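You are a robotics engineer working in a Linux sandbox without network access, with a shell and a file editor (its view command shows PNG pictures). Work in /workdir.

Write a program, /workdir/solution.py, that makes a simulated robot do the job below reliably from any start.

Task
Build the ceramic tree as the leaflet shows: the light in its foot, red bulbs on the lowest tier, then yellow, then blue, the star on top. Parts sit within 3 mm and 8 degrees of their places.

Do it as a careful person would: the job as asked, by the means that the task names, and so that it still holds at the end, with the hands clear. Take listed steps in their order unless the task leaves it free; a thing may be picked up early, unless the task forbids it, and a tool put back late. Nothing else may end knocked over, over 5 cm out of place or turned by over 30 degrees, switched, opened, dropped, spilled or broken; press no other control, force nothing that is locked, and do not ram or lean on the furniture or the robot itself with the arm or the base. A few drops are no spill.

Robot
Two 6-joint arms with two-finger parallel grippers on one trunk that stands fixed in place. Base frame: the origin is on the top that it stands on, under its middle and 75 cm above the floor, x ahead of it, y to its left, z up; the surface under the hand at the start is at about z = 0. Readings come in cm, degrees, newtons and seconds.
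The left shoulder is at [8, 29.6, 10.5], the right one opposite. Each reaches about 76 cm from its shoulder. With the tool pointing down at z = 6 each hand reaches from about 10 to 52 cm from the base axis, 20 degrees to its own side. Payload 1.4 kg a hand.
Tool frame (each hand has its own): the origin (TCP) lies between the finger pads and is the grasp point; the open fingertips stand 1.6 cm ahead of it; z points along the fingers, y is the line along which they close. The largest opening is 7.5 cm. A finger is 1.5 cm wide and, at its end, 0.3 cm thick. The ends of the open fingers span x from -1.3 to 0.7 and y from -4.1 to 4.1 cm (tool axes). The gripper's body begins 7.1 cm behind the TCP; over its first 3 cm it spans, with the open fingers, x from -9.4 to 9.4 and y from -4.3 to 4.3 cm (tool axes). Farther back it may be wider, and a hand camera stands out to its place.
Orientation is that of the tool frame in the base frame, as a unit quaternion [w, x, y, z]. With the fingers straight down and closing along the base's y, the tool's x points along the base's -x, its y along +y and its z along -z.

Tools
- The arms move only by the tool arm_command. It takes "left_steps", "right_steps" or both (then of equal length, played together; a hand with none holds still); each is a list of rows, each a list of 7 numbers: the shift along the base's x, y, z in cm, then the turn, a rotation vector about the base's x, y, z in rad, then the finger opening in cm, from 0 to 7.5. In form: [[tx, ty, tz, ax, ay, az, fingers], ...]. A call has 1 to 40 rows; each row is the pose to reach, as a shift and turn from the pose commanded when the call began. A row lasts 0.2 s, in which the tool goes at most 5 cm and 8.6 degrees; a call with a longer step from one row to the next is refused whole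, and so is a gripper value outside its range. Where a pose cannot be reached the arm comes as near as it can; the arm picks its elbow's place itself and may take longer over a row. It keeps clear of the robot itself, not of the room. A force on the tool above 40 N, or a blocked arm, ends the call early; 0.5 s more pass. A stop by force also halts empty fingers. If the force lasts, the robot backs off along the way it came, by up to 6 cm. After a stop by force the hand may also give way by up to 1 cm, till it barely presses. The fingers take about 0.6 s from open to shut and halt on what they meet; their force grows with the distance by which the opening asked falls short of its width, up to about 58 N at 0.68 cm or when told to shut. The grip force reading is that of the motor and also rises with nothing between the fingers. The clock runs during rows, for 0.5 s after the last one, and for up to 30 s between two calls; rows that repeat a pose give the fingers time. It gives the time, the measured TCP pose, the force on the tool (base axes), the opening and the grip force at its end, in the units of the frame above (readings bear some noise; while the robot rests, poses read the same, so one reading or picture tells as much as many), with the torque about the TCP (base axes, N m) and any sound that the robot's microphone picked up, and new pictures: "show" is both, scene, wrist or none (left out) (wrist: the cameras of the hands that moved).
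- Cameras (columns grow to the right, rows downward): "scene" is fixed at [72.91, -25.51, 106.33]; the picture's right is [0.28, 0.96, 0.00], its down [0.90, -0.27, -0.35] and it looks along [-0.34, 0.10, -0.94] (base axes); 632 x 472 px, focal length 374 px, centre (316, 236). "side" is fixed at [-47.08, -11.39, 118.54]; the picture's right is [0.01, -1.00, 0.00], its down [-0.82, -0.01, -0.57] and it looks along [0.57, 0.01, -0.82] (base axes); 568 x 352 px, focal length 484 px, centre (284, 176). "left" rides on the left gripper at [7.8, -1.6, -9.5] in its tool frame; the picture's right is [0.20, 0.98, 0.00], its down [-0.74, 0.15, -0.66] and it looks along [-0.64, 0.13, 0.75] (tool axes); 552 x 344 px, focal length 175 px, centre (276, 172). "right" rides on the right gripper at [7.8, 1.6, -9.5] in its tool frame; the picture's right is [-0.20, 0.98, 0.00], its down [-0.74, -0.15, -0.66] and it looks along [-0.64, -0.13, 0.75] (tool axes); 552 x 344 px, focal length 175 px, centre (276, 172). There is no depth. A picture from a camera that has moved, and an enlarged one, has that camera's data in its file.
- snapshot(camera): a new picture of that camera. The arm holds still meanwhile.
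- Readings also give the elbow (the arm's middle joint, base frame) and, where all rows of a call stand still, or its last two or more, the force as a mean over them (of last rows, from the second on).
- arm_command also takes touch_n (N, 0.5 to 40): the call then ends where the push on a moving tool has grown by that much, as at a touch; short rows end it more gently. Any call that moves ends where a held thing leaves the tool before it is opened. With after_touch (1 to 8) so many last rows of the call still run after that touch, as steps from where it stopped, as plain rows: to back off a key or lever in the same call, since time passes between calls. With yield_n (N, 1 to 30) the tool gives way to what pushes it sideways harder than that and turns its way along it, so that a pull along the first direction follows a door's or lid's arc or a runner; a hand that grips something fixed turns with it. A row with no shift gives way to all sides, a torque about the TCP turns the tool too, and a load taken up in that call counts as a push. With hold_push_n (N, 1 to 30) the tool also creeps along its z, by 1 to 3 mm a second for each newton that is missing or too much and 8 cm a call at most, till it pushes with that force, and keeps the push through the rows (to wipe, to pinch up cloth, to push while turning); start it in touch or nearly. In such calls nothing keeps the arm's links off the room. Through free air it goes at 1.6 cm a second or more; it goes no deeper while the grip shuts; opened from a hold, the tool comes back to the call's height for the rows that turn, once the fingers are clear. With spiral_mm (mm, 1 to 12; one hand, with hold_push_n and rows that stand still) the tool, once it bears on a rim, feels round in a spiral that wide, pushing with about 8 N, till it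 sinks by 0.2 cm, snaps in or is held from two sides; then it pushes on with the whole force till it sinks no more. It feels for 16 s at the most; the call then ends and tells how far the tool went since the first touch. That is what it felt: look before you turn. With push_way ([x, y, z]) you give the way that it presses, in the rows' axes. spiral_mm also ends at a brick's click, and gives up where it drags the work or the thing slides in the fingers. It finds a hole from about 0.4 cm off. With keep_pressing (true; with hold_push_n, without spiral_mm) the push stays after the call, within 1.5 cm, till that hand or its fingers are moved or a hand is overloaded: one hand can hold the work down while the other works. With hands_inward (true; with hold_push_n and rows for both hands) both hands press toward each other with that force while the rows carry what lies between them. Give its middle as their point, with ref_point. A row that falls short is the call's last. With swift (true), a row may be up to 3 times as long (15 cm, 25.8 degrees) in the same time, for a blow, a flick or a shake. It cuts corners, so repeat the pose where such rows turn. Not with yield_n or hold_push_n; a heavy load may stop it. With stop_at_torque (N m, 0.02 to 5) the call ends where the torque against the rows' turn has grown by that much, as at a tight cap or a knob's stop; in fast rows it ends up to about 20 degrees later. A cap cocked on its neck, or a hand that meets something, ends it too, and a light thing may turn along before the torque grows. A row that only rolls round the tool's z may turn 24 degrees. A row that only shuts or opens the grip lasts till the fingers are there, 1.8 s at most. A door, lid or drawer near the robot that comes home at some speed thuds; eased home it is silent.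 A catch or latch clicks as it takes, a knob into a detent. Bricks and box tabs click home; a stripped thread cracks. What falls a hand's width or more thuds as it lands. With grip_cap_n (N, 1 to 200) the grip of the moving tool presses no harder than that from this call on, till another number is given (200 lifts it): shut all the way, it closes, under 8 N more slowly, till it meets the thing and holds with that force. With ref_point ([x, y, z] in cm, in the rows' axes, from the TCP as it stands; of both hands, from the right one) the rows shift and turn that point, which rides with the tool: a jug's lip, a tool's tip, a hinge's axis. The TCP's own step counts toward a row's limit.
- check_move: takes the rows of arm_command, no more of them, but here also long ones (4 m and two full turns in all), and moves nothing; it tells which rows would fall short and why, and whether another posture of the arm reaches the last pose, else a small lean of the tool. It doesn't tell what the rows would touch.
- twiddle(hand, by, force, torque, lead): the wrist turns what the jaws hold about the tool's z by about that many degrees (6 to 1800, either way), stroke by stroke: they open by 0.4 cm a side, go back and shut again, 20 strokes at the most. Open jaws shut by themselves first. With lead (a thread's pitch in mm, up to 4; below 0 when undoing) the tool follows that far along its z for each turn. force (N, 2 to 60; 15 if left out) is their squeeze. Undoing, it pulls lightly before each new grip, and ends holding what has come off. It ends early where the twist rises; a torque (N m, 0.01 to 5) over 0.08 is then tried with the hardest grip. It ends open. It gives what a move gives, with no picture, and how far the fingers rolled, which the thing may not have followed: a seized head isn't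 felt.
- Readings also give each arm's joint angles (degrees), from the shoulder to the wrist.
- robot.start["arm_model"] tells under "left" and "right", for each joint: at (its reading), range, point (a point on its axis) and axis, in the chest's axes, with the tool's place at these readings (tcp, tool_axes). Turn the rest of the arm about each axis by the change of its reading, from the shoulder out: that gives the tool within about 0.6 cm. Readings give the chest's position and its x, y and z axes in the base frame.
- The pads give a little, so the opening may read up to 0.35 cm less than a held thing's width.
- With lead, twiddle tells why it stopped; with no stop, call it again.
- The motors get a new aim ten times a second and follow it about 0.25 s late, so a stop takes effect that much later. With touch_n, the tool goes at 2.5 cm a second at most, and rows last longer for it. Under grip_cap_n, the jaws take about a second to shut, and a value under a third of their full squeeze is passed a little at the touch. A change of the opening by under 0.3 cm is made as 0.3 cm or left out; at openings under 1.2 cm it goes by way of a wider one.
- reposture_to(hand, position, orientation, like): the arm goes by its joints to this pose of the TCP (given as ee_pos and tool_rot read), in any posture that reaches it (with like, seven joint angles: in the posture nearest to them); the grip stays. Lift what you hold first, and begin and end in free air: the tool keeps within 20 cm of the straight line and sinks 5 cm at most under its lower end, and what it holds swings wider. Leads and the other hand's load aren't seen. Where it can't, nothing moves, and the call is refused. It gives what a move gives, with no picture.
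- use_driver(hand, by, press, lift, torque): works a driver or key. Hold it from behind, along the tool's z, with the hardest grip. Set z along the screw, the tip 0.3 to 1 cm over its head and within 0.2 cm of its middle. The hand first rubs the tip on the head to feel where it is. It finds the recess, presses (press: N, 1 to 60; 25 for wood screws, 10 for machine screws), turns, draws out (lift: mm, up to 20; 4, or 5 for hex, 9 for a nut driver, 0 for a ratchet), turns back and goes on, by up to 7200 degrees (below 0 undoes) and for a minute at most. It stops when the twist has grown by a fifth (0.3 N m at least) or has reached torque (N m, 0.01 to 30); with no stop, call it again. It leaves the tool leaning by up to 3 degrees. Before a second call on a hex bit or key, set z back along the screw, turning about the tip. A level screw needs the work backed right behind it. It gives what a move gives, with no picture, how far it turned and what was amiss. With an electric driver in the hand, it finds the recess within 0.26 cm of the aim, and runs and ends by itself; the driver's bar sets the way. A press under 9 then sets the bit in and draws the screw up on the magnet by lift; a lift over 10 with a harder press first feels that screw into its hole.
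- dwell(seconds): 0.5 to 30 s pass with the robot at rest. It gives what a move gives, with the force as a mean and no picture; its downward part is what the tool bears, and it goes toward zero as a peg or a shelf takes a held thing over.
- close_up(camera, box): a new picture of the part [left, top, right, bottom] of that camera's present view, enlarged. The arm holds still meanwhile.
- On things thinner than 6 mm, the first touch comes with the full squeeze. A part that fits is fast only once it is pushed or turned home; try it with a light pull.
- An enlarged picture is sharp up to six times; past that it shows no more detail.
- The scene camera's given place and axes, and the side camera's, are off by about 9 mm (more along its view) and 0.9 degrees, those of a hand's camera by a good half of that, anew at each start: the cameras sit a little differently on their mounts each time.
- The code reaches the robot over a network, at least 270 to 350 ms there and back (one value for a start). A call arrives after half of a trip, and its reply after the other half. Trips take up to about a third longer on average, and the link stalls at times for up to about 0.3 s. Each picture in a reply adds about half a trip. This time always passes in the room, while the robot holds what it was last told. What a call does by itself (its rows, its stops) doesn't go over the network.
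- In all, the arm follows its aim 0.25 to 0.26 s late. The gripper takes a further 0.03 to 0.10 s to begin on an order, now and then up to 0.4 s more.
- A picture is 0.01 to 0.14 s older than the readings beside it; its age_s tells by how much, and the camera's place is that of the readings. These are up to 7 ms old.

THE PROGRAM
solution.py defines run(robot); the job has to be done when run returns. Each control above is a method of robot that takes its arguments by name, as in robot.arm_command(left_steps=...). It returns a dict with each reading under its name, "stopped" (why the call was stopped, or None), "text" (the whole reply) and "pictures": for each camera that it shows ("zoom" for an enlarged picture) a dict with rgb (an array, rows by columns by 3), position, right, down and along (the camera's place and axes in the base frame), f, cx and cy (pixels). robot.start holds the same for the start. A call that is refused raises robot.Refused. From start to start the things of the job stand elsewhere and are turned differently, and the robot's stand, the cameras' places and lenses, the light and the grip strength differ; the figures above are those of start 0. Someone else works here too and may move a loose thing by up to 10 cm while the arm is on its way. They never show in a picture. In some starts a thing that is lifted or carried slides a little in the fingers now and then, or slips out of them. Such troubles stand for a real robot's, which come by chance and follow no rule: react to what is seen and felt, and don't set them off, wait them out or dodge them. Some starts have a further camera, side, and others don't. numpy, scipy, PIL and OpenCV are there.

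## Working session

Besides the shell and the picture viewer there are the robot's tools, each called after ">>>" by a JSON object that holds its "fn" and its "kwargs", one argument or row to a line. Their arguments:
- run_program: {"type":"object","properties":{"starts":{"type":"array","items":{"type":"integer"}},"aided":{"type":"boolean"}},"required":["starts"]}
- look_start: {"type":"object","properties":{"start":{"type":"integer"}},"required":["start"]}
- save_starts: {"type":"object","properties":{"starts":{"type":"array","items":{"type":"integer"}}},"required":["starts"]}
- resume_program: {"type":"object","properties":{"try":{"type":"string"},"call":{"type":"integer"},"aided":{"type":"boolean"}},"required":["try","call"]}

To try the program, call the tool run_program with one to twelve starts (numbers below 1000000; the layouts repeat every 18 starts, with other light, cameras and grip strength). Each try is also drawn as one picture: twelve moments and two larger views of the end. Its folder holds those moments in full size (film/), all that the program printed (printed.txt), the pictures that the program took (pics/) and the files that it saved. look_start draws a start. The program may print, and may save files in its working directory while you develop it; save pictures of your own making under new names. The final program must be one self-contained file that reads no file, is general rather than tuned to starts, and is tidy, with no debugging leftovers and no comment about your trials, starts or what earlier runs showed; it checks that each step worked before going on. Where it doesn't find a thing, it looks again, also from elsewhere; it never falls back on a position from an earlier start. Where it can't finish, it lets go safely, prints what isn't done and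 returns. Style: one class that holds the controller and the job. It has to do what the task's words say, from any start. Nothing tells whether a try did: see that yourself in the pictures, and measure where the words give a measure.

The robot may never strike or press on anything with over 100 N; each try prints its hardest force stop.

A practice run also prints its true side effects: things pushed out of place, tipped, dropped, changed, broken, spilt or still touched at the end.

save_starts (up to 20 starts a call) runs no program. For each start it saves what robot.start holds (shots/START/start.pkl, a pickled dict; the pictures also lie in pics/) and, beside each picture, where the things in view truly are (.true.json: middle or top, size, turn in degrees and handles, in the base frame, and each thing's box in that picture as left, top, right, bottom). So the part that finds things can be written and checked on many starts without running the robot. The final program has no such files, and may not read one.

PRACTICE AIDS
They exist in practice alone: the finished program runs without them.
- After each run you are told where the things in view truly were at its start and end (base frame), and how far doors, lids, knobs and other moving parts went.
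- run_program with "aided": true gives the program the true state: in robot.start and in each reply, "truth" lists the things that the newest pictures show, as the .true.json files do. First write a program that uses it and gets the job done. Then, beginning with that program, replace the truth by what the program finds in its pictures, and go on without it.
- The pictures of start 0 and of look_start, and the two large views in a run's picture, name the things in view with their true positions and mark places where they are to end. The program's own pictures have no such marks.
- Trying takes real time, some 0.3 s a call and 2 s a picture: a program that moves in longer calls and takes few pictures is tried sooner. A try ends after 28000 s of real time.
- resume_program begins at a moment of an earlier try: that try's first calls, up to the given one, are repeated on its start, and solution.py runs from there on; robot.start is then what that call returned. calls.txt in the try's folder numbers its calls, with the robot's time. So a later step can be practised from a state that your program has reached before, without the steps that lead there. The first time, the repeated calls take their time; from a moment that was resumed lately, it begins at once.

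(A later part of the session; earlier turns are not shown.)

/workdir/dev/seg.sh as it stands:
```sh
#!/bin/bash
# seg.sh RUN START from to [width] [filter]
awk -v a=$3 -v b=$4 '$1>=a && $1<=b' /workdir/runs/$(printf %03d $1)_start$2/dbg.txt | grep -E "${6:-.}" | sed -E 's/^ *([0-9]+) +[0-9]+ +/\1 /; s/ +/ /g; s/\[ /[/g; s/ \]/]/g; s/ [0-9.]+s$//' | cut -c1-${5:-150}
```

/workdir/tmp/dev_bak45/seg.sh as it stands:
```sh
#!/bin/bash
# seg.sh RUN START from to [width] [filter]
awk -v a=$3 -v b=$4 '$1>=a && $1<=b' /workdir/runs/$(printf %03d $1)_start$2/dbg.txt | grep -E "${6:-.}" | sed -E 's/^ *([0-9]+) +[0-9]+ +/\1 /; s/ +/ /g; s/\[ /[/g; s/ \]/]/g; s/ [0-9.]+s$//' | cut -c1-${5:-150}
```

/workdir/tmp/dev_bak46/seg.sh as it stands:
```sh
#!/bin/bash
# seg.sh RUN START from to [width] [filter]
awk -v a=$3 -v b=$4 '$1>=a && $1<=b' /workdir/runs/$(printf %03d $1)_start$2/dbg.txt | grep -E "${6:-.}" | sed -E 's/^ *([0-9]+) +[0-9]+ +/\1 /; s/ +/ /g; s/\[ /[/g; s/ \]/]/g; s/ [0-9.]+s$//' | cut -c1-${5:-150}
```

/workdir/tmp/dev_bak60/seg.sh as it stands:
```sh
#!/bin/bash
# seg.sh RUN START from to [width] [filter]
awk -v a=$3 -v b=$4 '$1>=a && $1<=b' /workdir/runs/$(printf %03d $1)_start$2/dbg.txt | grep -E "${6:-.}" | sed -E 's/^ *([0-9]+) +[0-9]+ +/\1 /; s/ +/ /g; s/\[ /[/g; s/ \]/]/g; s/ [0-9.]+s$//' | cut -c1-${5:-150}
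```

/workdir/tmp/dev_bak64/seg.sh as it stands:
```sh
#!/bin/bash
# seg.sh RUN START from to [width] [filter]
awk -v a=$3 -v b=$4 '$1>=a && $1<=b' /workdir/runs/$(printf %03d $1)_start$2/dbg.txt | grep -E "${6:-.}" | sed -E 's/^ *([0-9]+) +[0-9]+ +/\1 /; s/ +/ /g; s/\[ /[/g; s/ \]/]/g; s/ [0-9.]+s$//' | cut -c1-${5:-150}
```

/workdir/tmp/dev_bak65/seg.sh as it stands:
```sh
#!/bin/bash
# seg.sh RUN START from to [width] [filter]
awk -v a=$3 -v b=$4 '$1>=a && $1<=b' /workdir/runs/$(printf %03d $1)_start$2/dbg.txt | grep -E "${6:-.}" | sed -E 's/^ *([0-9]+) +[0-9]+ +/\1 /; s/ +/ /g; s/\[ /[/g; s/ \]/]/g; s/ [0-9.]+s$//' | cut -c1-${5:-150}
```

```bash
cd /workdir; cat dev/p7_plan.py
```

```text
    # ------------------------------------------------------------ planning

    @staticmethod
    def turns_for(pose, period):
        """The turns about its own axis at which a part at a pose can be gripped."""
        return np.arange(0, 2 * np.pi - DEG, np.pi if abs(pose[2, 2]) < 0.9 else period or TURNS[1])

    def handles(self, thing):
        """Sets of poses, in a part's own frame, as which it can be gripped; each with its opening and extra cost.

        A lying bulb may be taken askew: it swings into line as the fingers close.
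        """
        part, pose = thing.model, self.world(thing)
        pivot, lying = shift(z=part.grip + 0.5), thing.kind.endswith('bulb') and pose[2, 2] < 0.5
        return [(turn(2, self.turns_for(pose, part.period)) @ pivot @ turn(0, skew) @ inverse(pivot),
                 min(part.width + GAPE + 2.5 * abs(skew), 7.5), 5 * LEG * abs(skew))
                for skew in (SKEWS if lying else SKEWS[:1])]

    def grips(self, part, poses, opening, focus, rise):
        """The cost of having the hand on a part at some poses, by arm, tilt and pose."""
        tools = grasp(part, poses, TILTS.reshape(-1, *(poses.ndim - 2) * [1]))
        return np.array([self.strain(arm, tools, opening, focus, rise, weight=part.weight) for arm in self.arms])

    def stations(self, part, host, poses, seat=None):
        """Poses at one place where a part may be put; at each it may be turned in all the ways that look alike."""
        final = seat is not None
        turns = TURNS[::6] if final and part.period else self.turns_for(poses[0], part.period)
        seats = poses[:, None] @ turn(2, turns)
        places = self.world(host) @ seats
        focus = places[0, 0, :3, 3] + Z * (part.depth + 0.3) if host and part.radius < 2.5 else None
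        opening = part.width + (part.parting if final else GAPE)
        costs = np.max([self.grips(part, places @ turn(2, key * part.period), opening, focus, part.depth + 3).min(-1)
                        for key in range(part.keys if final else 1)], 0)
        if host:
            costs += self.unsightliness(part, host, poses[0])[..., None]
        return [SimpleNamespace(host=host, seats=seats[k], seat=seat, focus=focus, costs=costs[..., k],
                                onward=0.0 if final else np.inf) for k in range(len(poses))]

    def unsightliness(self, part, host, seat):
        """By arm and tilt, how ill a part can be steered into a seat by sight.

        A peg is ill judged when seen end on, any part when seen level; a way that was tried before counts as bad too.
        """
        tilts = TILTS / DEG
        costs = np.tile(np.maximum(abs(tilts) - 46, 0), (2, 1))
        if part.pegged:
            costs[:] = 3 * np.exp(-((tilts + 39) / 18) ** 2) + 0.5 * np.maximum(tilts - 43, 0)
        for arm, tilt, place in host.tries:
            if length(place - seat[:3, 3]) < 0.2:
                costs[self.arms.index(arm)] += LEG * np.exp(-((tilts - tilt / DEG) / 25) ** 2)
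        return costs

    def seatings(self, arm, station):
        """The cost of each way in which the part can be turned at a station, held as it is."""
        part = arm.held.model
        poses = shift(z=0.4) @ self.world(station.host) @ station.seats @ inverse(arm.held.pose)
        return self.strain(arm, poses, part.width + part.parting, station.focus, part.depth + 1.5, weight=part.weight)

    def room_at(self, spots, radius, moving):
        """The room that a moving thing of some radius would have around it at some spots."""
        obstacles = [(self.world(thing), thing.solids) for thing in self.things if thing is not moving]
        obstacles += [(np.eye(4), STAND)] + [(arm.frames[0], LIMBS[0]) for arm in self.arms]
        return np.min([gaps(spots[:, None], np.zeros(1), *pair, radius + 6) for pair in obstacles], 0) - radius

    def free_spots(self, radius, moving):
        """Bare places of the table among those where things have stood, with the room around each."""
        spots = GROUND[self.on_table(GROUND, radius + 2)]
        edges = ConvexHull(self.places).equations
        spots = spots[(spots[:, :2] @ edges[:, :2].T + edges[:, 2]).max(1) < 2]
        room = self.room_at(spots, radius, moving)
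        return spots[room > 1.5, :2], room[room > 1.5]

    def reaches(self, spots):
        """For each arm how far some spots on the table lie from its base."""
        return np.array([length(spots - arm.base[:2, 3]) for arm in self.arms])

    def unhandiness(self, spots):
        """For each arm how ill some spots suit it to work at: too near, too far or too close to the stand."""
        return ((self.reaches(spots) - 35) / 5.5) ** 2 + (np.maximum(28 - length(spots), 0) / 4) ** 2

    def stops(self, thing):
        """Places where a part may wait to be taken in another way or by the other hand."""
        part, board, stops = thing.model, self.one('board'), []
        if board and part.pegged:
            others = np.array([self.world(other)[:3, 3] for other in self.things if other not in (thing, board)])
            for hole in shift(*board.model.holes[::2].T, BOARD_TOP - part.depth):
                if length(others - (board.pose @ hole)[:3, 3]).min() > 3:
                    stops += self.stations(part, board, hole[None])
        if len(part.lays):
            spots, room = self.free_spots(max(part.radius, 3.0), thing)
            costs = np.array([(1, 0), (0, 1), (1, 1)]) @ self.unhandiness(spots) - room * (1 + part.radius / 5)
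            for k in np.unique(np.argsort(costs)[:, :2]):
                stops += self.stations(part, None, shift(*spots[k]) @ part.lays)
        return stops

    def first_grips(self, thing):
        """The cost of taking a part where it is, by arm and tilt; past failures shuffle the choice."""
        costs = np.min([self.grips(thing.model, self.world(thing) @ frames, opening, self.top_of(thing), 3).min(-1)
                        + extra for frames, opening, extra in self.handles(thing)], 0)
        return costs + thing.failures * (1 + 2 * self.dice.random(costs.shape))

    def legs(self, thing, stations):
        """For each station the cheapest way of bringing a part there."""
        if thing.parent in self.arms:
            ways = [(self.seatings(thing.parent, station).min(), thing.parent, None) for station in stations]
        else:
            totals = self.first_grips(thing) + [station.costs for station in stations]
            best = [np.unravel_index(total.argmin(), total.shape) for total in totals]
            ways = [(total.min(), self.arms[arm], TILTS[tilt]) for total, (arm, tilt) in zip(totals, best)]
        return [SimpleNamespace(thing=thing, station=station, cost=cost + station.onward, arm=arm, tilt=tilt)
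                for station, (cost, arm, tilt) in zip(stations, ways)]

    def plan(self, things, goals):
        """The first leg of the cheapest way from one of some parts to one of some stations, or None.

        A part that has failed to go in as it is held is put down first.
        """
        direct = cheapest(leg for thing in things for leg in self.legs(thing, goals))
        stuck = things[0].parent in self.arms and things[0].failures > 1
        if direct and direct.cost < 2 * LEG and not stuck:
            return direct
        stops = self.stops(things[0])
        for _ in range(3):
            ahead = np.min([station.costs + station.onward for station in goals + stops], 0)
            for stop in stops:
                stop.onward = LEG + (stop.costs + ahead).min()
        relayed = cheapest(leg for thing in things for leg in self.legs(thing, stops)) if stops else None
        return relayed if relayed and stuck else cheapest((direct, relayed))

    def tugging(self, tier):
        """How a hand can work on the nearest socket of a tier that stands too far for a grip, or None.

        It pinches the socket and pulls; one that lies too far aside is first swept round with shut fingers.
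        The hand is rolled as far as it takes to keep its camera off the table.
        """
        reaches = self.reaches(tier.pose[:2, 3])
        if tier.parent or not tier.kind.endswith('tier') or reaches.min() < HANDY_REACH + 2:
            return None
        arm, legs = self.arms[reaches.argmin()], []
        heading = np.arctan2(*(tier.pose - arm.base)[1::-1, 3])
        away, left = turn(2, heading)[:3, :2].T
        socket = min(tier.model.sockets @ tier.pose[:3, :3].T, key=lambda socket: socket @ away)
        opening, point, stroke = 2.4, socket, -max(reaches.min() - HANDY_REACH, 5) * away
        if abs(aside := socket @ left) > 0.45 * length(socket):
            opening, point = 0.0, socket + 1.6 * np.sign(aside) * left
            stroke = -1.6 * aside * left - 0.5 * abs(aside) * away
        swings, tilts, rolls = np.mgrid[-22.5:23:7.5, 31:70:1.5, -45:46:7.5].reshape(3, -1) * DEG
        holds = attitude(heading + swings, tilts) @ turn(2, rolls) @ shift(-FINGER[0, 1], 0, -FINGER[0, 0])
        holds = shift(z=0.3 + opening / 2 * abs(holds[:, 2, 1])) @ holds
        poses = shift(*tier.pose[:3, 3] + point + 0.45 * away) @ holds
        cost = self.strain(arm, poses, opening, room=-0.4) + (2 + 10 * opening) * rolls ** 2
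        cost[(poses @ arm.camera.pose)[:, 2, 3] < 1.7] = np.inf
        for share in np.arange(11) / 10:
            if self.room_at(tier.pose[None, :3, 3] + Z + share * stroke, tier.model.radius, tier) < -0.5:
                break
            moved, left_over = shift(*share * stroke) @ poses, np.isfinite(cost)
            tier.solids = []
            room = self.clearances(arm, solve_joints(arm.base, moved[left_over]), opening)[3:].min(0)
            cost[left_over] = np.maximum(np.where(room > 1.0, cost[left_over], np.inf),
                                         self.strain(arm, moved[left_over], opening, room=-0.4))
            tier.solids = tier.model.solids
            legs.append(SimpleNamespace(thing=tier, arm=arm, away=away, opening=opening, stroke=share * stroke,
                                        hold=inverse(tier.pose) @ poses[cost.argmin()], cost=cost.min() - 15 * share))
        return cheapest(legs[4:])
```

```bash
cd /workdir; cat dev/p8_hands.py dev/p9_job.py
```

```text
    # ------------------------------------------------------------ picking and placing

    def steer(self, arm, move, goal, look, tolerance):
        """Moves to the pose that goal() gives, if that is near and free, and corrects by sight till it is there."""
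        for attempt in range(7):
            room = self.clearances(arm, solve_joints(arm.base, goal()[None]), arm.width).min()
            if room < -0.7 or length(twist_of(inverse(arm.pose) @ goal())[:3]) > 40 * DEG:
                break
            move(arm, goal())
            if not look():
                raise RuntimeError(f'the {arm.name} hand has lost sight of its work')
            miss = goal()[:3, 3] - arm.pose[:3, 3]
            if length(miss[:2]) < tolerance + 0.02 * attempt and abs(miss[2]) < 0.12 + tolerance + 0.04 * attempt:
                return
        self.relax(arm)
        raise RuntimeError(f'the {arm.name} arm does not come to its aim')

    def handle(self, arm, thing, tilt):
        """The handiest pose in a part's frame at which a hand can grip it with some tilt, and the opening for it."""
        options = []
        for frames, opening, extra in self.handles(thing):
            poses = grasp(thing.model, self.world(thing) @ frames, tilt)
            cost = self.strain(arm, poses, opening, self.top_of(thing), 3) + extra
            cost += 0.3 * Rotation.from_matrix((inverse(arm.pose) @ poses)[:, :3, :3]).magnitude()
            options.append(SimpleNamespace(cost=cost.min(), frame=frames[cost.argmin()], opening=opening))
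        if not (best := cheapest(options)):
            raise RuntimeError(f'the {thing.kind} cannot be gripped that way')
        return best.frame, best.opening

    def pick(self, arm, thing, tilt):
        """Takes a part, lifts it and sees how it sits in the fingers."""
        part = thing.model

        def look():
            return self.look(arm, [thing], self.outline_points(thing), 1.2)

        def over(height):
            return self.highest(arm, grasp(part, self.world(thing) @ frame, tilt), height)

        for attempt in range(3):
            frame, opening = self.handle(arm, thing, tilt)
            if attempt and length(twist_of(inverse(arm.pose) @ over(6)) * (8, 8, 8, 1, 1, 1)) < 2.5:
                break
            self.travel(arm, over(6), opening)
            if not self.look(arm, [thing]) and not look():
                self.lose(thing)
                self.look(arm, [])
                raise RuntimeError(f'the {thing.kind} is not where it was')
        clear = self.top_of(thing)[2] - over(6)[2, 3] + 7.4
        self.steer(arm, self.slide, lambda: over(clear), look, 0.3)
        self.steer(arm, self.alight, lambda: over(0.0), look, 0.13)
        self.grip(arm, part.force)
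        if not -0.5 < arm.width - part.width < 0.2 + 0.1 * part.width:
            self.release(arm, opening)
            raise RuntimeError(f'the fingers have missed the {thing.kind}')
        self.nudge(thing, twist_of(frame))
        self.take_over(arm, thing)
        thing.tilt = tilt
        self.lift(arm, 6)
        look()

    def tug(self, leg):
        """Swivels or pulls a far tier by a socket of its rim."""
        arm, tier = leg.arm, leg.thing
        for _ in range(2):
            self.travel(arm, shift(*3 * Z - 4 * leg.away) @ tier.pose @ leg.hold, leg.opening)
            if not self.look(arm, [tier]):
                self.lose(tier)
                raise RuntimeError(f'the {tier.kind} is not where it was')
            if (fresh := self.tugging(tier)) and fresh.arm is arm and fresh.opening == leg.opening:
                leg = fresh
        self.steer(arm, self.slide, lambda: shift(*0.5 * Z - 2.2 * leg.away) @ tier.pose @ leg.hold,
                   lambda: self.look(arm, [tier], self.outline_points(tier), 1.2) or True, 0.2)
        advances = shift(*np.outer(leg.away, np.linspace(-2.2, 0, 8))) @ shift(z=-0.5 * leg.opening)
        self.follow(arm, solve_joints(arm.base, advances @ tier.pose @ leg.hold), free=False)
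        self.attempt(self.grip, arm, 30)
        if arm.width > leg.opening - 1.4:
            self.attempt(self.slide, arm, shift(*0.2 * leg.opening * Z + leg.stroke) @ arm.pose, 0.8, False)
        self.release(arm, leg.opening)
        self.lift(arm, 6)
        self.lose(tier)
        self.look(arm, [])

    def put(self, arm, station):
        """Brings the held part to a station, lets it go and sees that it sits; one let go aslant is sought anew."""
        thing, part, host = arm.held, arm.held.model, station.host
        keyed, error = part.keys > 1 and station.seat is not None, np.zeros(3)
        if host:
            host.tries.append((arm, thing.tilt, station.seats[0, :3, 3]))
        for attempt in range(8 if keyed else 6 if part.pegged else 5):
            if keyed or not attempt:
                seat = self.approach(arm, station, not attempt)
            height, push = self.lower(arm, host, seat, error)
            allowed = 0.45 - 0.05 * max(push, 0) if part.pegged else 0.2 + 0.1 * part.depth
            if height < (allowed + 0.03 * attempt if host else 1.0):
                break
            self.lift(arm, 1.2)
            self.loosen(thing, slack(part, 2, 0.04))
            error = np.r_[self.dice.normal(size=2) * (0.02 if part.pegged else 0.05) * (attempt // part.keys), 0]
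            if keyed:
                self.nudge(thing, part.period * np.eye(6)[2])
            elif part.pegged and height > part.depth - 0.4:
                error[:2] += self.misjudged(arm, height - part.depth + 0.05, attempt)
        else:
            raise RuntimeError(f'the {thing.kind} does not go into its place')
        self.hand_over(thing, host, seat)
        self.release(arm, part.width + part.parting)
        self.lift(arm, part.height - part.grip + 2)
        if 0.5 < seat[2, 2] < 0.9:
            return self.lose(thing)
        self.confirm(arm, thing, seat)
        thing.seat = station.seat

    def misjudged(self, arm, excess, attempt):
        """A guess at the eye's error, after a peg has met the rim by some excess higher than it was seen.

        The error lies along the line of sight; the guesses go to and fro, the wider the more level that is.
        """
        ray = self.world(arm.held)[:3, 3] - self.world(arm.camera)[:3, 3]
        way, slope = np.split(ray / length(ray[:2]), [2])
        felt = np.clip(-excess * slope / (slope ** 2 + 0.12), -0.35, 0.35)
        return way * (felt + (-1) ** attempt * (0.2 * np.exp(-(slope / 0.35) ** 2) + 0.13 * ((attempt + 1) // 2)))

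    def approach(self, arm, station, first):
        """Brings the held part over a station, turned the handiest way; gives its seat there."""
        thing, part, host = arm.held, arm.held.model, station.host
        depth = part.depth if host else 0.0
        cost = self.seatings(arm, station)
        if not np.isfinite(cost.min()):
            raise RuntimeError(f'the {thing.kind} cannot be put down as it is held')
        seat = station.seats[cost.argmin()]
        if host and first and part.radius > 2.5:
            self.look_past(arm, host, shift(z=depth + 4) @ self.world(host) @ seat @ inverse(thing.pose))
        self.travel(arm, self.highest(arm, self.world(host) @ seat @ inverse(thing.pose), depth + 4))
        if host:
            self.behold(arm, self.work(thing, host), self.work_points(thing, host, seat))
        return seat

    def look_past(self, arm, host, pose):
        """Sees the host from a place beside a pose over it, where the wide part in the hand doesn't hide it."""
        camera, part = arm.camera, arm.held.model
        offsets = np.concatenate([turn(2, TURNS[::2])[:, :3, 0] * (part.radius + room) for room in (2, 5, 9)])
        dips = np.array([0, 20])[:, None] * DEG
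        poses = shift(*offsets.T) @ pose @ turn(1, dips)
        marks = apply(inverse(poses @ camera.pose), self.outline_points(host)[::5])
        hand = [(self.relation(camera, body)[0], body.solids) for body in (arm, arm.held)]
        free = cast(np.zeros(3), marks.reshape(-1, 3), hand)[0].reshape(marks.shape[:-1]) > length(marks)
        shown = free & in_frame(camera.picture, project(camera.picture, marks), 15)
        cost = self.strain(arm, poses, part.width, room=1.0, load=arm.held) + 0.3 * length(offsets) + 8 * dips
        cost -= 20 * shown.mean(-1)
        cost[shown.mean(-1) < 0.35] = np.inf
        if np.isfinite(cost.min()):
            self.travel(arm, poses.reshape(-1, 4, 4)[cost.argmin()])
            self.behold(arm, [host, arm.held], np.vstack([self.outline_points(host), self.outline_points(arm.held)]))

    def behold(self, arm, targets, points):
        """Makes sure of the held part and of its host, which is sought anew if it has gone."""
        if self.look(arm, targets, points, 3) or self.look(arm, targets):
            return
        if len(targets) > 1 and self.look(arm, targets[1:]):
            self.refind(targets[0])
        raise RuntimeError(f'the {arm.name} hand does not see its work')

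    @staticmethod
    def work(thing, host):
        """What has to show while a part is steered; a wide one hides its host."""
        return [host, thing] if host and thing.model.radius < 2.5 else [thing]

    def work_points(self, thing, host, seat):
        """What a picture has to hold while a part is steered to a seat."""
        around = apply(self.world(host) @ seat, [(x, y, thing.model.depth) for x in (-3, 3) for y in (-3, 3)])
        return np.vstack([self.outline_points(thing), around])

    def lower(self, arm, host, seat, error):
        """Steers the held part over a seat, allowing for an error of the eye, and lowers it.

        Gives the height above the seat at which it has come to a stand, and the force that it has met with.
        """
        thing = arm.held
        depth = thing.model.depth if host else 0.0

        def look():
            return self.look(arm, self.work(thing, host), self.work_points(thing, host, seat), 1.2) or host is None

        def height():
            return self.world(thing)[2, 3] - (self.world(host) @ seat)[2, 3]

        def hover():
            return shift(*Z * (depth + 0.45) - error) @ self.world(host) @ seat @ inverse(thing.pose)

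        self.steer(arm, self.alight if host else self.slide, hover, look, 0.07 if host else 0.5)
        self.probe(thing, host, seat, 'aligned')
        unloaded = arm.push
        self.slide(arm, shift(z=-height() - (0.2 if host else 0.5)) @ arm.pose, 0.3, free=False)
        if 0.3 < height() < depth - 0.55 and not thing.model.pegged:
            self.slide(arm, shift(z=-height() - 0.5) @ arm.pose, 0.3, free=False)
        self.probe(thing, host, seat, 'down')
        return height(), arm.push - unloaded

    def confirm(self, arm, thing, seat):
        """Sees that a part just let go of sits where it should, from a better place if that is in doubt."""
        def offset():
            return twist_of(inverse(thing.pose) @ seat)

        def sits():
            return length(offset()[:2]) < 7 * DEG and length(offset()[3:]) < (0.4 if thing.parent else 1.0)

        seen = self.look(arm, [thing], self.outline_points(thing), 2)
        if not (seen and sits()) and not self.inspect(thing) and not seen:
            self.lose(thing)
            raise RuntimeError(f'the {thing.kind} has not stayed in its place')
        self.probe(thing, thing.parent, seat, 'released')
        if not sits():
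            raise RuntimeError(f'the {thing.kind} does not sit right')
        play = spread_of(2 if thing.model.pegged else 0.4, 3, 0.04 if thing.parent else 1.0, 0.03)
        self.measure(thing.parent, thing, offset(), play)

    # ------------------------------------------------------------ the job

    def refind(self, thing):
        """Seeks a host that is not where it was; a bare one is forgotten and found like any other part."""
        root = self.root(thing)
        if not any(guest.seat is not None for guest in self.guests(root)):
            return self.lose(root)
        for double in [other for other in self.things if other.kind == root.kind and other is not root]:
            self.forget(double)
        self.loosen(root, self.resting_spread(root, 4.0, 30))
        for arm in self.arms:
            self.park(arm)
        for view in self.close_ups(thing, 2.5):
            self.locate(view, thing)
        self.inspect(thing)

    def close_ups(self, thing, zoom):
        """Enlarged pictures of a thing from the fixed cameras."""
        for camera in self.cameras:
            if camera.parent is None:
                middle = project(camera.picture, apply(inverse(camera.pose), [self.top_of(thing)]))[0]
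                yield self.shoot(camera, middle, zoom)

    def empty_seats(self, kind, host_kind):
        host = self.one(host_kind)
        taken = [guest.seat for guest in self.guests(host) if guest.kind == kind] if host else []
        return [seat for seat in range(len(MODELS[host_kind].seats[kind])) if seat not in taken]

    def undone(self):
        return [step for step in STEPS if self.empty_seats(*step)]

    def next_leg(self, kind, host):
        """The next leg of a step; a part in the hand comes first, then one that sits ill or lies on its side."""
        things = self.loose(kind)
        things = [thing for thing in things if thing.parent in self.arms] or things
        goals = [goal for seat in self.empty_seats(kind, host.kind)
                 for goal in self.stations(things[0].model, host, host.model.seats[kind][[seat]], seat)]
        pressing = [thing for thing in things if thing.parent is host or self.world(thing)[2, 2] < 0.5]
        leg = self.plan(pressing, goals) if pressing and len(things) > len(pressing) else None
        return leg if leg and leg.cost < 4 * LEG else self.plan(things, goals)

    def advance(self, kind, host_kind):
        """Carries one part one leg of its way toward a seat of this step."""
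        host = self.one(host_kind)
        for arm in self.arms:
            if arm.held and arm.held.kind != kind:
                return self.set_aside(arm)
        if host is None or not self.loose(kind):
            self.missed = kind if host else host_kind
            return self.search(self.missed)
        if host_kind == 'foot' and not any(arm.held for arm in self.arms):
            self.square_up(host)
        leg = self.resiting(host) or self.clearing(kind) or self.next_leg(kind, host)
        if leg is None or leg.cost > 2 * LEG and leg.thing.kind == kind:
            if pull := self.tugging(self.loose(kind)[0]):
                return self.tug(pull)
        leg = leg or self.making_way(kind, host)
        if leg is None:
            self.look_anew(kind)
            raise LookupError(f'no {kind} can be brought to its place')
        leg.thing.failures += 1
        if leg.arm.held is None:
            self.pick(leg.arm, leg.thing, leg.tilt)
        self.put(leg.arm, leg.station)
        leg.thing.failures -= 1

    def bystanders(self, kind, spots):
        """The loose parts of other kinds that lie near some spots, the nearest first; none while a hand is full."""
        if any(arm.held for arm in self.arms):
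            return []
        others = [(length(spots - self.world(thing)[:3, 3]).min() - thing.model.radius, thing)
                  for other in set(KIT[1:]) - {kind} for thing in self.loose(other)]
        return [thing for distance, thing in sorted(others, key=lambda pair: pair[0]) if distance < 26]

    def removal(self, thing, spots):
        """The leg that takes a part well away from some spots, or None."""
        stops, present = self.stops(thing), length(spots - self.world(thing)[:3, 3]).min()
        for stop in stops:
            distance = length(spots - (self.world(stop.host) @ stop.seats[0])[:3, 3]).min()
            stop.onward = max(0.0, 22 - distance) ** 2 / 5 if distance > present + 3 else np.inf
        return cheapest(self.legs(thing, stops)) if stops else None

    def clearing(self, kind):
        """Before a tier goes on, the leg that takes away a loose part which the grown tree would hem in, or None."""
        foot = self.one('foot')
        for other in self.bystanders(kind, foot.pose[None, :3, 3]) if kind.endswith('tier') else ():
            present = self.first_grips(other).min()
            foot.solids = foot.model.solids + GROWN_TREE
            hemmed = self.first_grips(other).min() > present + LEG
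            foot.solids = foot.model.solids
            if hemmed and other.failures < 2 and (leg := self.removal(other, foot.pose[None, :3, 3])):
                return leg
        return None

    def making_way(self, kind, host):
        """The leg that takes away a loose part which keeps those of a kind from their seats, or None."""
        spots = np.array([self.world(thing)[:3, 3] for thing in self.loose(kind) + [host]])
        for other in self.bystanders(kind, spots)[:5]:
            self.things.remove(other)
            blocks = self.next_leg(kind, host) or self.tugging(self.loose(kind)[0])
            self.things.append(other)
            if blocks and (leg := self.removal(other, spots)):
                return leg
        return None

    def look_anew(self, kind):
        """Forgets the loose parts of a kind and looks at their places from close by, in case they were misread."""
        for thing in [thing for thing in self.loose(kind) if thing.parent not in self.arms]:
            point = self.top_of(thing)
            arm = self.visit(point, (20, 26, 34))
            self.lose(thing)
            if arm:
                self.look(arm, [], [point], 3 + 2 * thing.model.radius)

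    def resiting(self, foot):
        """The leg that takes a bare foot from an unhandy place to one where the hands get all around the tree."""
        if foot.parent or self.guests(foot) or foot.failures > 1 or any(arm.held for arm in self.arms):
            return None
        present = self.unhandiness(foot.pose[:2, 3]).min()
        if present < LEG:
            return None
        stops = self.stops(foot)
        for stop in stops:
            unhandiness = self.unhandiness(stop.seats[0, :2, 3]).min()
            stop.onward = unhandiness if unhandiness < present - LEG / 2 else np.inf
        return cheapest(self.legs(foot, stops))

    def recover(self):
        """Gets the hands free after a step that went wrong; a part that keeps failing may have been misread."""
        for arm in self.arms:
            if self.has_lost(arm):
                self.lose(arm.held)
                self.release(arm, 3.0)
            if self.clearances(arm, arm.joints[None], arm.width, arm.held).min() < 2:
                self.lift(arm, 4)
        for thing in [thing for thing in self.things if thing.parent is None and thing.failures > 3]:
            self.lose(thing)

    def audit(self):
        """Looks the finished tree over; a bulb or the star that is gone from it has to be put in again."""
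        pegs = [(thing, thing.sightings) for thing in self.things if thing.model.pegged and thing.seat is not None]
        for arm in self.arms:
            self.park(arm)
        for view in self.close_ups(self.one('medium tier'), 4):
            self.study(view)
        for thing, sightings in pegs:
            if thing.sightings == sightings and self.inspect(thing) is False:
                self.lose(thing)

    def attempt(self, step, *arguments):
        """Runs a step; gives the trouble that has cut it short, or None."""
        try:
            step(*arguments)
        except (RuntimeError, LookupError, ValueError, self.robot.Refused) as trouble:
            print(f'Trouble: {trouble}.')
            return trouble
        return None

    def work_through(self):
        """Does the steps that are left, recovering from mishaps as long as there is some progress."""
        patience = PATIENCE
        while self.undone() and patience > 0:
            seated = sum(thing.seat is not None for thing in self.things)
            trouble = self.attempt(self.advance, *self.undone()[0])
            if trouble:
                self.attempt(self.recover)
            patience -= 8 if isinstance(trouble, LookupError) else 2 if trouble else 1
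            if sum(thing.seat is not None for thing in self.things) > seated:
                patience = PATIENCE

    def set_aside(self, arm):
        """Puts what a hand still holds in a free place."""
        stops = self.stops(arm.held)
        costs = [self.seatings(arm, stop).min() for stop in stops]
        if not np.isfinite(costs).any():
            raise LookupError(f'there is no place for the {arm.held.kind}')
        self.put(arm, stops[np.argmin(costs)])

    def set_down(self, arm):
        """Lowers what a hand still holds straight down till it touches, and lets it go there."""
        drop = self.outline_points(arm.held)[:, 2].min() + 0.3
        self.attempt(lambda: self.follow(arm, self.line(arm, shift(z=-drop) @ arm.pose, 0.5), False, touch_n=8))
        self.lose(arm.held)
        self.release(arm, arm.width + GAPE)
        self.lift(arm, 5)

    def build(self):
        """The whole job; it ends with the hands empty and clear, and tells what is left undone."""
        self.attempt(self.explore)
        self.work_through()
        if not self.undone():
            self.attempt(self.audit)
            self.work_through()
        for arm in self.arms:
            for way in (self.set_aside, self.set_down):
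                if arm.held:
                    self.attempt(way, arm)
            self.attempt(self.park, arm)
        for kind, host_kind in self.undone():
            print(f'Not done: {len(self.empty_seats(kind, host_kind))} x {kind} on the {host_kind}.')
        if not self.undone():
            print('The tree is built.')


def run(robot):
    TreeBuilder(robot).build()
```

```bash
cd /workdir; bash dev/seg.sh 65 185 375 438 200 | cut -c1-220 | head -120; ls runs/065_start185 | head -30; ls runs/065_start185/film
```

```text
375 slide [-0.15 0.13 -0.45] miss [0.07 0.19 0.01] F [0. 0. 1.] w 2.39
376 pic left f468 medium:0.63/7
377 tug [2.04 -0.68 -1.72] miss [0.3 -0.31 1.44] F [-4. 1. 3.] w 2.39
378 grip -> 0.0 1.4
379 release -> 2.39 [0.04 0.19 -0.04]
380 slide [0. -0. 5.] miss [-0.1 -0.16 -1.16] F [-3. 1. -1.] w 2.39
381 pic left f174
381 SEARCH medium tier
382 SWAY 0.11 deg 0.15 cm
382 pic left f174
383 route left [30.8 34.4 41.1] [10. -24. 73. 66. 0. -1.] miss [-0.01 -0.13 0.59]
384 pic scene f940 large:0.64/3 small:0.91/0 tip:0.90/0 !star:0.59/4 yellow:0.90/0 yellow:1.00/0 yellow:1.00/0 blue:0.82/0 blue:0.92/0 board:1.00/1 medium:0.87/0 0.5s +medium[82.2 7.2 -0.]
384 PLAN tug medium tier [82.18 7.24 -0.] 2.4 [-10.09 3.04 -0.] cost 6.9
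385 route left [72.5 10.5 5.5] [-15. 58. 59. -2. -5. -40.] miss [0.05 0.03 0.49]
386 pic left f174 medium:0.76/1
387 route left [72.5 10.4 5.] [-16. 58. 60. -3. -6. -40.] miss [0.02 0.04 0.02]
388 pic left f174 medium:0.76/0
389 slide [1.71 -0.61 -2.49] miss [-0.01 -0. 0.19] F [-1. 0. 1.] w 2.39
390 pic left f485 medium:0.65/0
391 TEXT stopped in row 3 (left hand): the force on the tool passed its limit at 40 N (the readings are from after the stop); the commanded pose is now the measured one
391 MISHAP advance RuntimeError the left arm was stopped: stopped in row 3 (left hand): the force on the tool passed its limit at 40 N (the readings are from after the stop); the commanded pose is now
392 slide [-0. -0. 4.] miss [-0.02 0.01 -0.96] F [-1. 1. -1.] w 2.39
392 PLAN tug medium tier [82.16 7.22 0.] 2.4 [-10.08 3.04 -0.] cost 6.9
393 route left [72.4 10.5 5.2] [-16. 58. 60. -2. -6. -40.] miss [-0.03 0.05 0.24]
394 pic left f174 medium:0.76/1
395 route left [72.3 10.4 4.9] [-16. 58. 61. -3. -6. -40.] miss [-0.13 -0.01 -0.09]
396 pic left f174 medium:0.77/1
397 slide [1.85 -0.52 -2.38] miss [0.23 -0.04 1.15] F [-2. 0. 1.] w 2.39
398 pic left f468 medium:0.68/1
399 slide [-0.19 0.06 -1.11] miss [-0.1 -0.02 0.08] F [2. -0. 1.] w 2.39
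400 pic left f492 medium:0.64/1
401 tug [2.21 -0.58 -1.75] miss [0.23 -0.35 1.35] F [-4. 2. 2.] w 2.39
402 grip -> 0.11 0.2
403 release -> 2.39 [-0. -0.02 -0.]
404 slide [0. -0. 2.] miss [0. 0.02 0.01] F [-2. 2. -0.] w 2.39
405 pic left f174
405 SEARCH medium tier
406 pic left f174
407 route left [30.9 34.4 40.2] [9. -25. 76. 65. -0. -0.] miss [0.06 -0.18 -0.28]
408 pic scene f941 !large:0.60/2 small:0.88/0 tip:0.88/0 !star:0.50/3 yellow:0.90/0 yellow:1.00/0 yellow:0.91/0 blue:0.82/0 blue:0.92/0 board:1.00/1 medium:0.89/1 0.6s +medium[82.6 6.9 -0.]
408 PLAN tug medium tier [82.57 6.87 -0.] 2.4 [-10.36 3.15 -0.] cost 11.2
409 route left [72.6 9.5 5.5] [-18. 57. 64. -9. -15. -51.] miss [0.02 0.15 0.53]
410 pic left f174 medium:0.76/1
411 route left [72.6 9.4 5.1] [-18. 58. 63. -9. -15. -51.] miss [0.04 0.04 0.07]
412 pic left f174 medium:0.76/1
413 slide [1.71 -0.57 -2.57] miss [-0.05 -0.07 -0.03] F [-3. 1. 0.] w 2.39
414 pic left f449 medium:0.64/0
415 tug [2.16 -0.57 -1.6] miss [0.25 -0.26 1.16] F [-1. 1. 1.] w 2.39
416 grip -> 0.0 41.8
417 release -> 2.39 [0.06 0.03 0.01]
418 slide [0. 0. 5.] miss [-0.04 0.01 -0.94] F [-2. 1. -1.] w 2.39
419 pic left f174
419 SEARCH medium tier
420 pic left f174
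421 route left [30.7 34.5 40.8] [10. -25. 74. 66. 0. -0.] miss [-0.11 -0.08 0.33]
422 pic scene f941 !large:0.60/2 small:0.88/0 tip:0.90/0 !star:0.55/3 yellow:0.90/0 yellow:1.00/0 yellow:0.91/0 blue:0.82/0 blue:0.92/0 board:1.00/1 medium:0.91/0 0.6s +medium[83.1 6.4 -0.]
422 PLAN tug medium tier [83.06 6.38 -0.] 2.4 [-10.69 3.3 -0.] cost 15.2
423 route left [73. 8.4 5.4] [-19. 60. 59. -6. -16. -51.] miss [0.04 0.16 0.39]
424 pic left f174 medium:0.71/1
425 route left [73.1 8.3 5.1] [-19. 60. 59. -7. -16. -52.] miss [0.09 0.06 0.03]
426 pic left f174 medium:0.72/0
427 slide [1.66 -0.6 -2.53] miss [0.02 -0.13 0.24] F [-1. 0. -0.] w 2.39
428 pic left f459 medium:0.64/1
429 tug [2.07 -0.49 -1.83] miss [0.29 -0.04 1.14] F [-4. 1. 2.] w 2.39
430 grip -> 0.27 1.0
431 release -> 2.39 [0.02 -0.28 0.09]
432 slide [0. 0. 0.] miss [0.02 0.1 0.05] F [-3. -0. 1.] w 2.39
433 pic left f174
433 SEARCH medium tier
434 pic left f174
435 route left [30.8 34.4 39.9] [9. -26. 77. 64. -1. -0.] miss [-0. -0.17 -0.56]
436 pic scene f941 large:0.63/2 small:0.87/0 tip:0.90/0 star:0.65/3 yellow:0.90/0 yellow:1.00/0 yellow:0.91/0 blue:0.82/0 blue:0.92/0 board:1.00/1 medium:0.91/0 0.5s +medium[83.7 5.8 -0.]
436 MAKEWAY?
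436 MISHAP advance LookupError no medium tier can be brought to its place
436 SEARCH medium tier
437 pic scene f941 !large:0.62/2 small:0.89/0 tip:0.90/0 !star:0.45/3 yellow:0.90/0 yellow:1.00/0 blue:0.82/0 blue:0.92/0 yellow:0.91/0 board:1.00/0 medium:0.93/0 0.6s +medium[83.7 5.8 -0.]
437 MAKEWAY?
437 MISHAP advance LookupError no medium tier can be brought to its place
437 SEARCH medium tier
438 pic scene f941 !large:0.61/2 small:0.89/0 tip:0.90/0 !star:0.55/3 yellow:0.90/0 yellow:1.00/0 blue:0.82/0 blue:0.92/0 yellow:0.91/0 board:1.00/0 medium:0.90/0 0.5s +medium[83.7 5.8 -0.]
438 leaflet [52.32 23.69 0.02] yaw 89 tilt 0.2 seen 0 sd [1.17 0.47 0.58]
438 small tier [24.43 22.15 0.01] yaw -3 tilt 0.0 seen 23 sd [0.32 0.26 0.11]
438 tip [39.85 15. 0.01] yaw 0 tilt 0.0 seen 34 sd [0.37 0.22 0.13]
438 foot [32.01 -23.86 -0.] yaw 0 tilt 0.1 seen 48 sd [0.58 0.1 0.1]
438 yellow bulb [52.66 -3.33 -0.] yaw -0 tilt 0.4 seen 23 sd [0.1 0.15 0.17]
438 yellow bulb [32.15 11.52 -0.01] yaw -0 tilt 0.3 seen 22 sd [0.1 0.21 0.11]
438 blue bulb [56.37 17.72 0.01] yaw -0 tilt 0.4 seen 36 sd [0.1 0.24 0.19]
438 board [24.73 3.06 0.05] yaw -0 tilt 0.1 seen 34 sd [0.32 0.17 0.11]
438 blue bulb [8.6 12.07 -0.] yaw 0 tilt 0.1 seen 4 sd [0.1 0.23 0.15]
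438 blue bulb [13.48 4.51 0.] yaw 0 tilt 0.1 seen 6 sd [0.1 0.18 0.14]
438 blue bulb [57.72 -15.14 -0.] yaw -0 tilt 0.3 seen 25 sd [0.1 0.11 0.2]
438 yellow bulb [49.11 -14.57 -0.01] yaw -0 tilt 0.1 seen 11 sd [0.1 0.12 0.16]
438 yellow bulb [46.58 -3.4 -0.01] yaw -0 tilt 0.5 seen 28 sd [0.1 0.14 0.15]
438 star [24.91 2.94 0.74] yaw 78 tilt 2.7 seen 7 sd [0.82 0.13 0.17]
438 medium tier [83.68 5.8 -0.] yaw 3 tilt 0.0 seen 0 sd [0.52 0.23 0.35]
438 left [-0.1 0.82 -0.81 1.14 -0.47 -1.05] sd [0.36 0.43 0.54 0.46 0.32 0.32] base [0.07 0.19 0. -0.01 0.15 -0.41] cam [-0.02 -0.65 -0.14 -0.4 0.65 -0.69]
438 right [-0.28 0.79 -0.71 3.92 -0.35 0.83] sd [0.34 0.21 0.27 0.26 0.16 0.23] base [-0.03 0.18 0. 0.87 -0.11 -0.65] cam [0.07 0.52 0.39 -0.2 0.58 -0.33]
438 END robot time 940 clock 764
calls.txt
ck_100.pkl
ck_112.pkl
ck_115.pkl
ck_129.pkl
ck_132.pkl
ck_147.pkl
ck_150.pkl
ck_188.pkl
ck_238.pkl
ck_246.pkl
ck_265.pkl
ck_285.pkl
ck_308.pkl
ck_323.pkl
ck_326.pkl
ck_337.pkl
ck_340.pkl
ck_35.pkl
ck_351.pkl
ck_354.pkl
ck_365.pkl
ck_368.pkl
ck_381.pkl
ck_384.pkl
ck_392.pkl
ck_405.pkl
ck_408.pkl
ck_419.pkl
ck_422.pkl
00_0s.png
01_36s.png
02_66s.png
03_103s.png
04_131s.png
05_186s.png
06_238s.png
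07_329s.png
08_407s.png
09_562s.png
10_662s.png
11_770s.png
```

```bash
cd /workdir; bash dev/seg.sh 65 185 305 380 200 | cut -c1-200 | head -120; ls runs/065_start185/pics | tail -30 | head -5; cat dev/ov.py
```

```text
305 slide [0. -0. -1.93] miss [-0. 0.05 0.23] F [-1. -1. 4.] w 1.07
305 REL down [-0.02 0.02 0.03] tilt [-0.22 -0.44] yaw 0.3 sd [0.09 0.08 0.09] host [32.04 -23.85 4.] ht 0.1
306 release -> 1.76 [-0.1 -0.04 0.32]
307 slide [0. 0. 4.08] miss [0.03 0.1 0.49] F [-0. -0. -2.] w 1.76
308 pic right f699 red:1.00/0 !large:0.61/0 foot:0.93/0 red:1.00/0 yellow:1.00/0
308 REL released [0.03 0.01 0.06] tilt [-0.61 0.] yaw -0.0 sd [0.1 0.04 0.13] host [32.03 -23.85 4.] ht 0.1
308 PLAN tug medium tier [80.07 10.95 -0.] 0.0 [-2.94 -4.72 -0.] cost -10.7
309 route right [26.1 -46.4 40.3] [-40. -25. 75. 65. 0. 0.] miss [-0. 0.16 0.06]
310 route left [72.6 18.2 5.] [-10. 55. 65. -2. -9. -42.] miss [0.1 -0.03 0.66]
311 pic left f174 medium:0.76/1
312 route left [72.5 18.1 4.5] [-10. 55. 66. -3. -9. -42.] miss [0.05 -0.12 0.13]
313 SWAY 0.37 deg 0.19 cm
315 pic left f174 medium:0.79/1
316 slide [1.76 -0.35 -2.45] miss [0. -0. 0.16] F [0. -0. 0.] w 0.0
317 pic left f310 medium:0.72/0
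318 tug [2.12 -0.55 -0.59] miss [0. -0.04 -0.02] F [-4. 1. 1.] w 0.0
319 grip -> 0.0 41.2
320 slide [-2.94 -4.72 0.] miss [0.55 1.07 0.26] F [2. 1. 2.] w 0.0
321 release -> 0.0 [0.05 0.1 -0.02]
322 slide [0. -0. 6.] miss [-0.15 0.05 -1.64] F [0. -0. -1.] w 0.0
323 pic left f174
323 SEARCH medium tier
324 pic left f174
325 route left [30.9 34.5 41.1] [10. -24. 73. 66. 1. -0.] miss [0.11 -0.03 0.61]
326 pic scene f940 !large:0.61/3 small:0.87/0 tip:0.88/0 star:0.71/4 yellow:0.90/0 yellow:1.00/0 yellow:0.91/0 blue:0.91/0 blue:0.92/0 board:1.00/1 medium:0.89/0 0.5s +medium[80. 9.2 -0.]
326 PLAN tug medium tier [80.02 9.24 -0.] 2.4 [-10.05 2.84 -0.] cost 0.9
327 route left [70.9 14. 5.5] [-11. 54. 65. -0. 4. -28.] miss [-0.17 0.05 0.56]
328 pic left f174 medium:0.77/0
329 route left [71.2 13.9 5.3] [-11. 54. 64. -1. 4. -28.] miss [0.09 -0.03 0.3]
330 pic left f174 medium:0.72/0
331 slide [1.64 -0.49 -2.81] miss [0.03 0.04 -0.09] F [-5. 2. 0.] w 2.39
332 pic left f497 medium:0.65/0
333 tug [2.07 -0.63 -1.64] miss [0.15 -0.15 1.58] F [-4. 1. 3.] w 2.39
334 grip -> 0.0 42.1
335 release -> 2.39 [0.02 0.07 0.09]
336 slide [-0. 0. 6.] miss [-0.02 -0.01 0.01] F [-3. 1. 0.] w 2.39
337 pic left f174
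337 SEARCH medium tier
338 pic left f174
339 route left [30.8 34.7 40.1] [10. -26. 77. 64. -0. 0.] miss [-0.05 0.12 -0.45]
340 pic scene f940 !large:0.60/2 small:0.87/0 tip:0.86/0 !star:0.50/4 yellow:0.90/0 yellow:1.00/0 yellow:0.91/0 blue:0.82/0 blue:0.92/0 board:1.00/1 medium:0.88/0 0.6s +medium[80.5 8.7 -0.]
340 PLAN tug medium tier [80.49 8.72 -0.] 2.4 [-10.44 3.01 -0.] cost 0.9
341 route left [71.3 13. 5.4] [-12. 56. 61. 1. 4. -28.] miss [-0.03 -0.12 0.41]
342 pic left f174 medium:0.75/0
343 route left [71.3 13.1 4.8] [-12. 56. 61. 1. 4. -28.] miss [-0.03 -0.01 -0.18]
344 pic left f174 medium:0.73/1
345 slide [1.77 -0.46 -2.35] miss [0. -0.07 0.22] F [-4. 1. 1.] w 2.39
346 pic left f510 medium:0.63/0
347 tug [2.09 -0.54 -1.86] miss [0.28 -0.09 1.57] F [-6. 2. 1.] w 2.39
348 grip -> 0.08 0.0
349 release -> 2.39 [0.14 0.06 0.11]
350 slide [0. -0. 3.5] miss [0.09 -0.01 -0.15] F [3. -1. -0.] w 2.39
351 pic left f174
351 SEARCH medium tier
352 pic left f174
353 route left [30.9 34.6 40.2] [10. -25. 76. 65. -1. -0.] miss [0.04 0.02 -0.3]
354 pic scene f940 !large:0.61/2 small:0.90/0 tip:0.86/0 !star:0.45/3 yellow:0.90/0 yellow:1.00/0 yellow:0.91/0 blue:0.82/0 blue:0.92/0 board:1.00/1 medium:0.92/0 0.7s +medium[81.1 8.2 -0.]
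354 PLAN tug medium tier [81.11 8.22 -0.] 2.4 [-9.36 2.74 -0.] cost 3.2
355 route left [71.7 12.2 5.3] [-15. 56. 60. 2. -5. -33.] miss [-0.1 0.01 0.36]
356 pic left f174 medium:0.75/0
357 route left [71.6 11.9 5.] [-15. 57. 60. 2. -5. -33.] miss [-0.15 -0.2 0.04]
358 pic left f174 medium:0.74/0
359 slide [1.87 -0.3 -2.54] miss [0.07 0.16 0.06] F [-4. 1. -0.] w 2.39
360 pic left f490 medium:0.67/6
361 tug [2.11 -0.45 -1.73] miss [0.33 -0.46 1.65] F [-8. 2. 3.] w 2.39
362 grip -> 0.0 32.3
363 release -> 2.39 [0.08 -0.06 0.08]
364 slide [0. 0. 1.] miss [0.14 0.04 -0.34] F [-3. 1. 1.] w 2.39
365 pic left f174
365 SEARCH medium tier
366 pic left f174
367 route left [30.7 34.5 40.4] [10. -26. 76. 65. -0. -0.] miss [-0.11 -0.11 -0.14]
368 pic scene f940 !large:0.58/2 small:0.90/0 tip:0.90/0 !star:0.55/3 yellow:0.90/0 yellow:1.00/0 yellow:0.91/0 blue:0.82/0 blue:0.92/0 board:1.00/1 medium:0.88/0 0.7s +medium[81.8 7.7 -0.]
368 PLAN tug medium tier [81.78 7.67 -0.] 2.4 [-9.81 2.91 -0.] cost 6.1
369 route left [72.2 11.4 5.4] [-15. 56. 62. -3. -5. -40.] miss [-0.01 0.18 0.42]
370 pic left f174 medium:0.75/1
371 route left [72. 11.1 4.8] [-15. 57. 62. -4. -5. -40.] miss [-0.11 -0.13 -0.19]
372 pic left f174 medium:0.77/0
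373 slide [1.85 -0.41 -2.31] miss [0.18 -0.15 0.45] F [-4. 1. 1.] w 2.39
374 pic left f466 medium:0.66/0
375 slide [-0.15 0.13 -0.45] miss [0.07 0.19 0.01] F [0. 0. 1.] w 2.39
376 pic left f468 medium:0.63/7
377 tug [2.04 -0.68 -1.72] miss [0.3 -0.31 1.44] F [-4. 1. 3.] w 2.39
378 grip -> 0.0 1.4
379 release -> 2.39 [0.04 0.19 -0.04]
380 slide [0. -0. 5.] miss [-0.1 -0.16 -1.16] F [-3. 1. -1.] w 2.39
458_zoom.json
458_zoom.png
460_left.json
460_left.png
462_left.json
"""overlay: ov.py run cols width n..."""
import sys; sys.path.insert(0,'/workdir/dev'); sys.path.insert(0,'/workdir')
from tree import *
import pickle,glob,json,os
from mont import mont
def rundir(r):
    r,_,s=str(r).partition(':'); return glob.glob('/workdir/runs/%03d_start%s'%(int(r),s or '*'))[0]
def load(r):
    d=rundir(r); R=pickle.load(open(d+'/recs.pkl','rb')); files=sorted(glob.glob(d+'/pics/*.png'),key=lambda f:(int(os.path.basename(f).split('_')[0]),f))
    files=[f for f in files if not os.path.basename(f).startswith('000')]
    k=len(files)-1
    for rec in R[::-1]:
        j=k
        while j>=0:
            m=json.load(open(files[j][:-3]+'json')) if os.path.exists(files[j][:-3]+'json') else None
            if m is None or (abs(m['f']-rec['pic']['f'])<0.6 and abs(m['cx']-rec['pic']['cx'])<0.6 and np.allclose(m['position'],rec['pic']['position'],atol=0.011)): break
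            j-=1
        if j>=0: rec['file']=files[j]; k=j-1
    return {rec['n']:rec for rec in R}
def picture(rec): return dict(rec['pic'],rgb=cv2.imread(rec['file'])[...,::-1].copy())
def draw(rec,S=2,plain=False):
    p=picture(rec); im=cv2.resize(p['rgb'][...,::-1],None,fx=S,fy=S,interpolation=cv2.INTER_CUBIC)
    for kind,slot,pose,ok,share,*_ in ([] if plain else rec['fits']):
        solids=MODELS[kind].solids if kind!='hand' else fingers(rec['arms'][rec['cam']=='right'][2])+GRIPPER
        for u in outline(p,pose,solids,[]).pixels: cv2.circle(im,tuple(int(v) for v in (u*S-.5)*16),16,(255,255,0) if ok else (255,0,255),-1,cv2.LINE_AA,4)
    cv2.putText(im,str(rec['n']),(4,26),0,1,(255,255,255),2); return im
if __name__=='__main__':
    R=load(sys.argv[1]); mont([draw(R[abs(int(n))],plain=int(n)<0) for n in sys.argv[4:]],'/workdir/tmp/m.png',int(sys.argv[2]),int(sys.argv[3]))
```

```bash
cd /workdir; python3 dev/ov.py 65:185 2 800 330 332 -332 337 && echo ok
```

```text
ok
```

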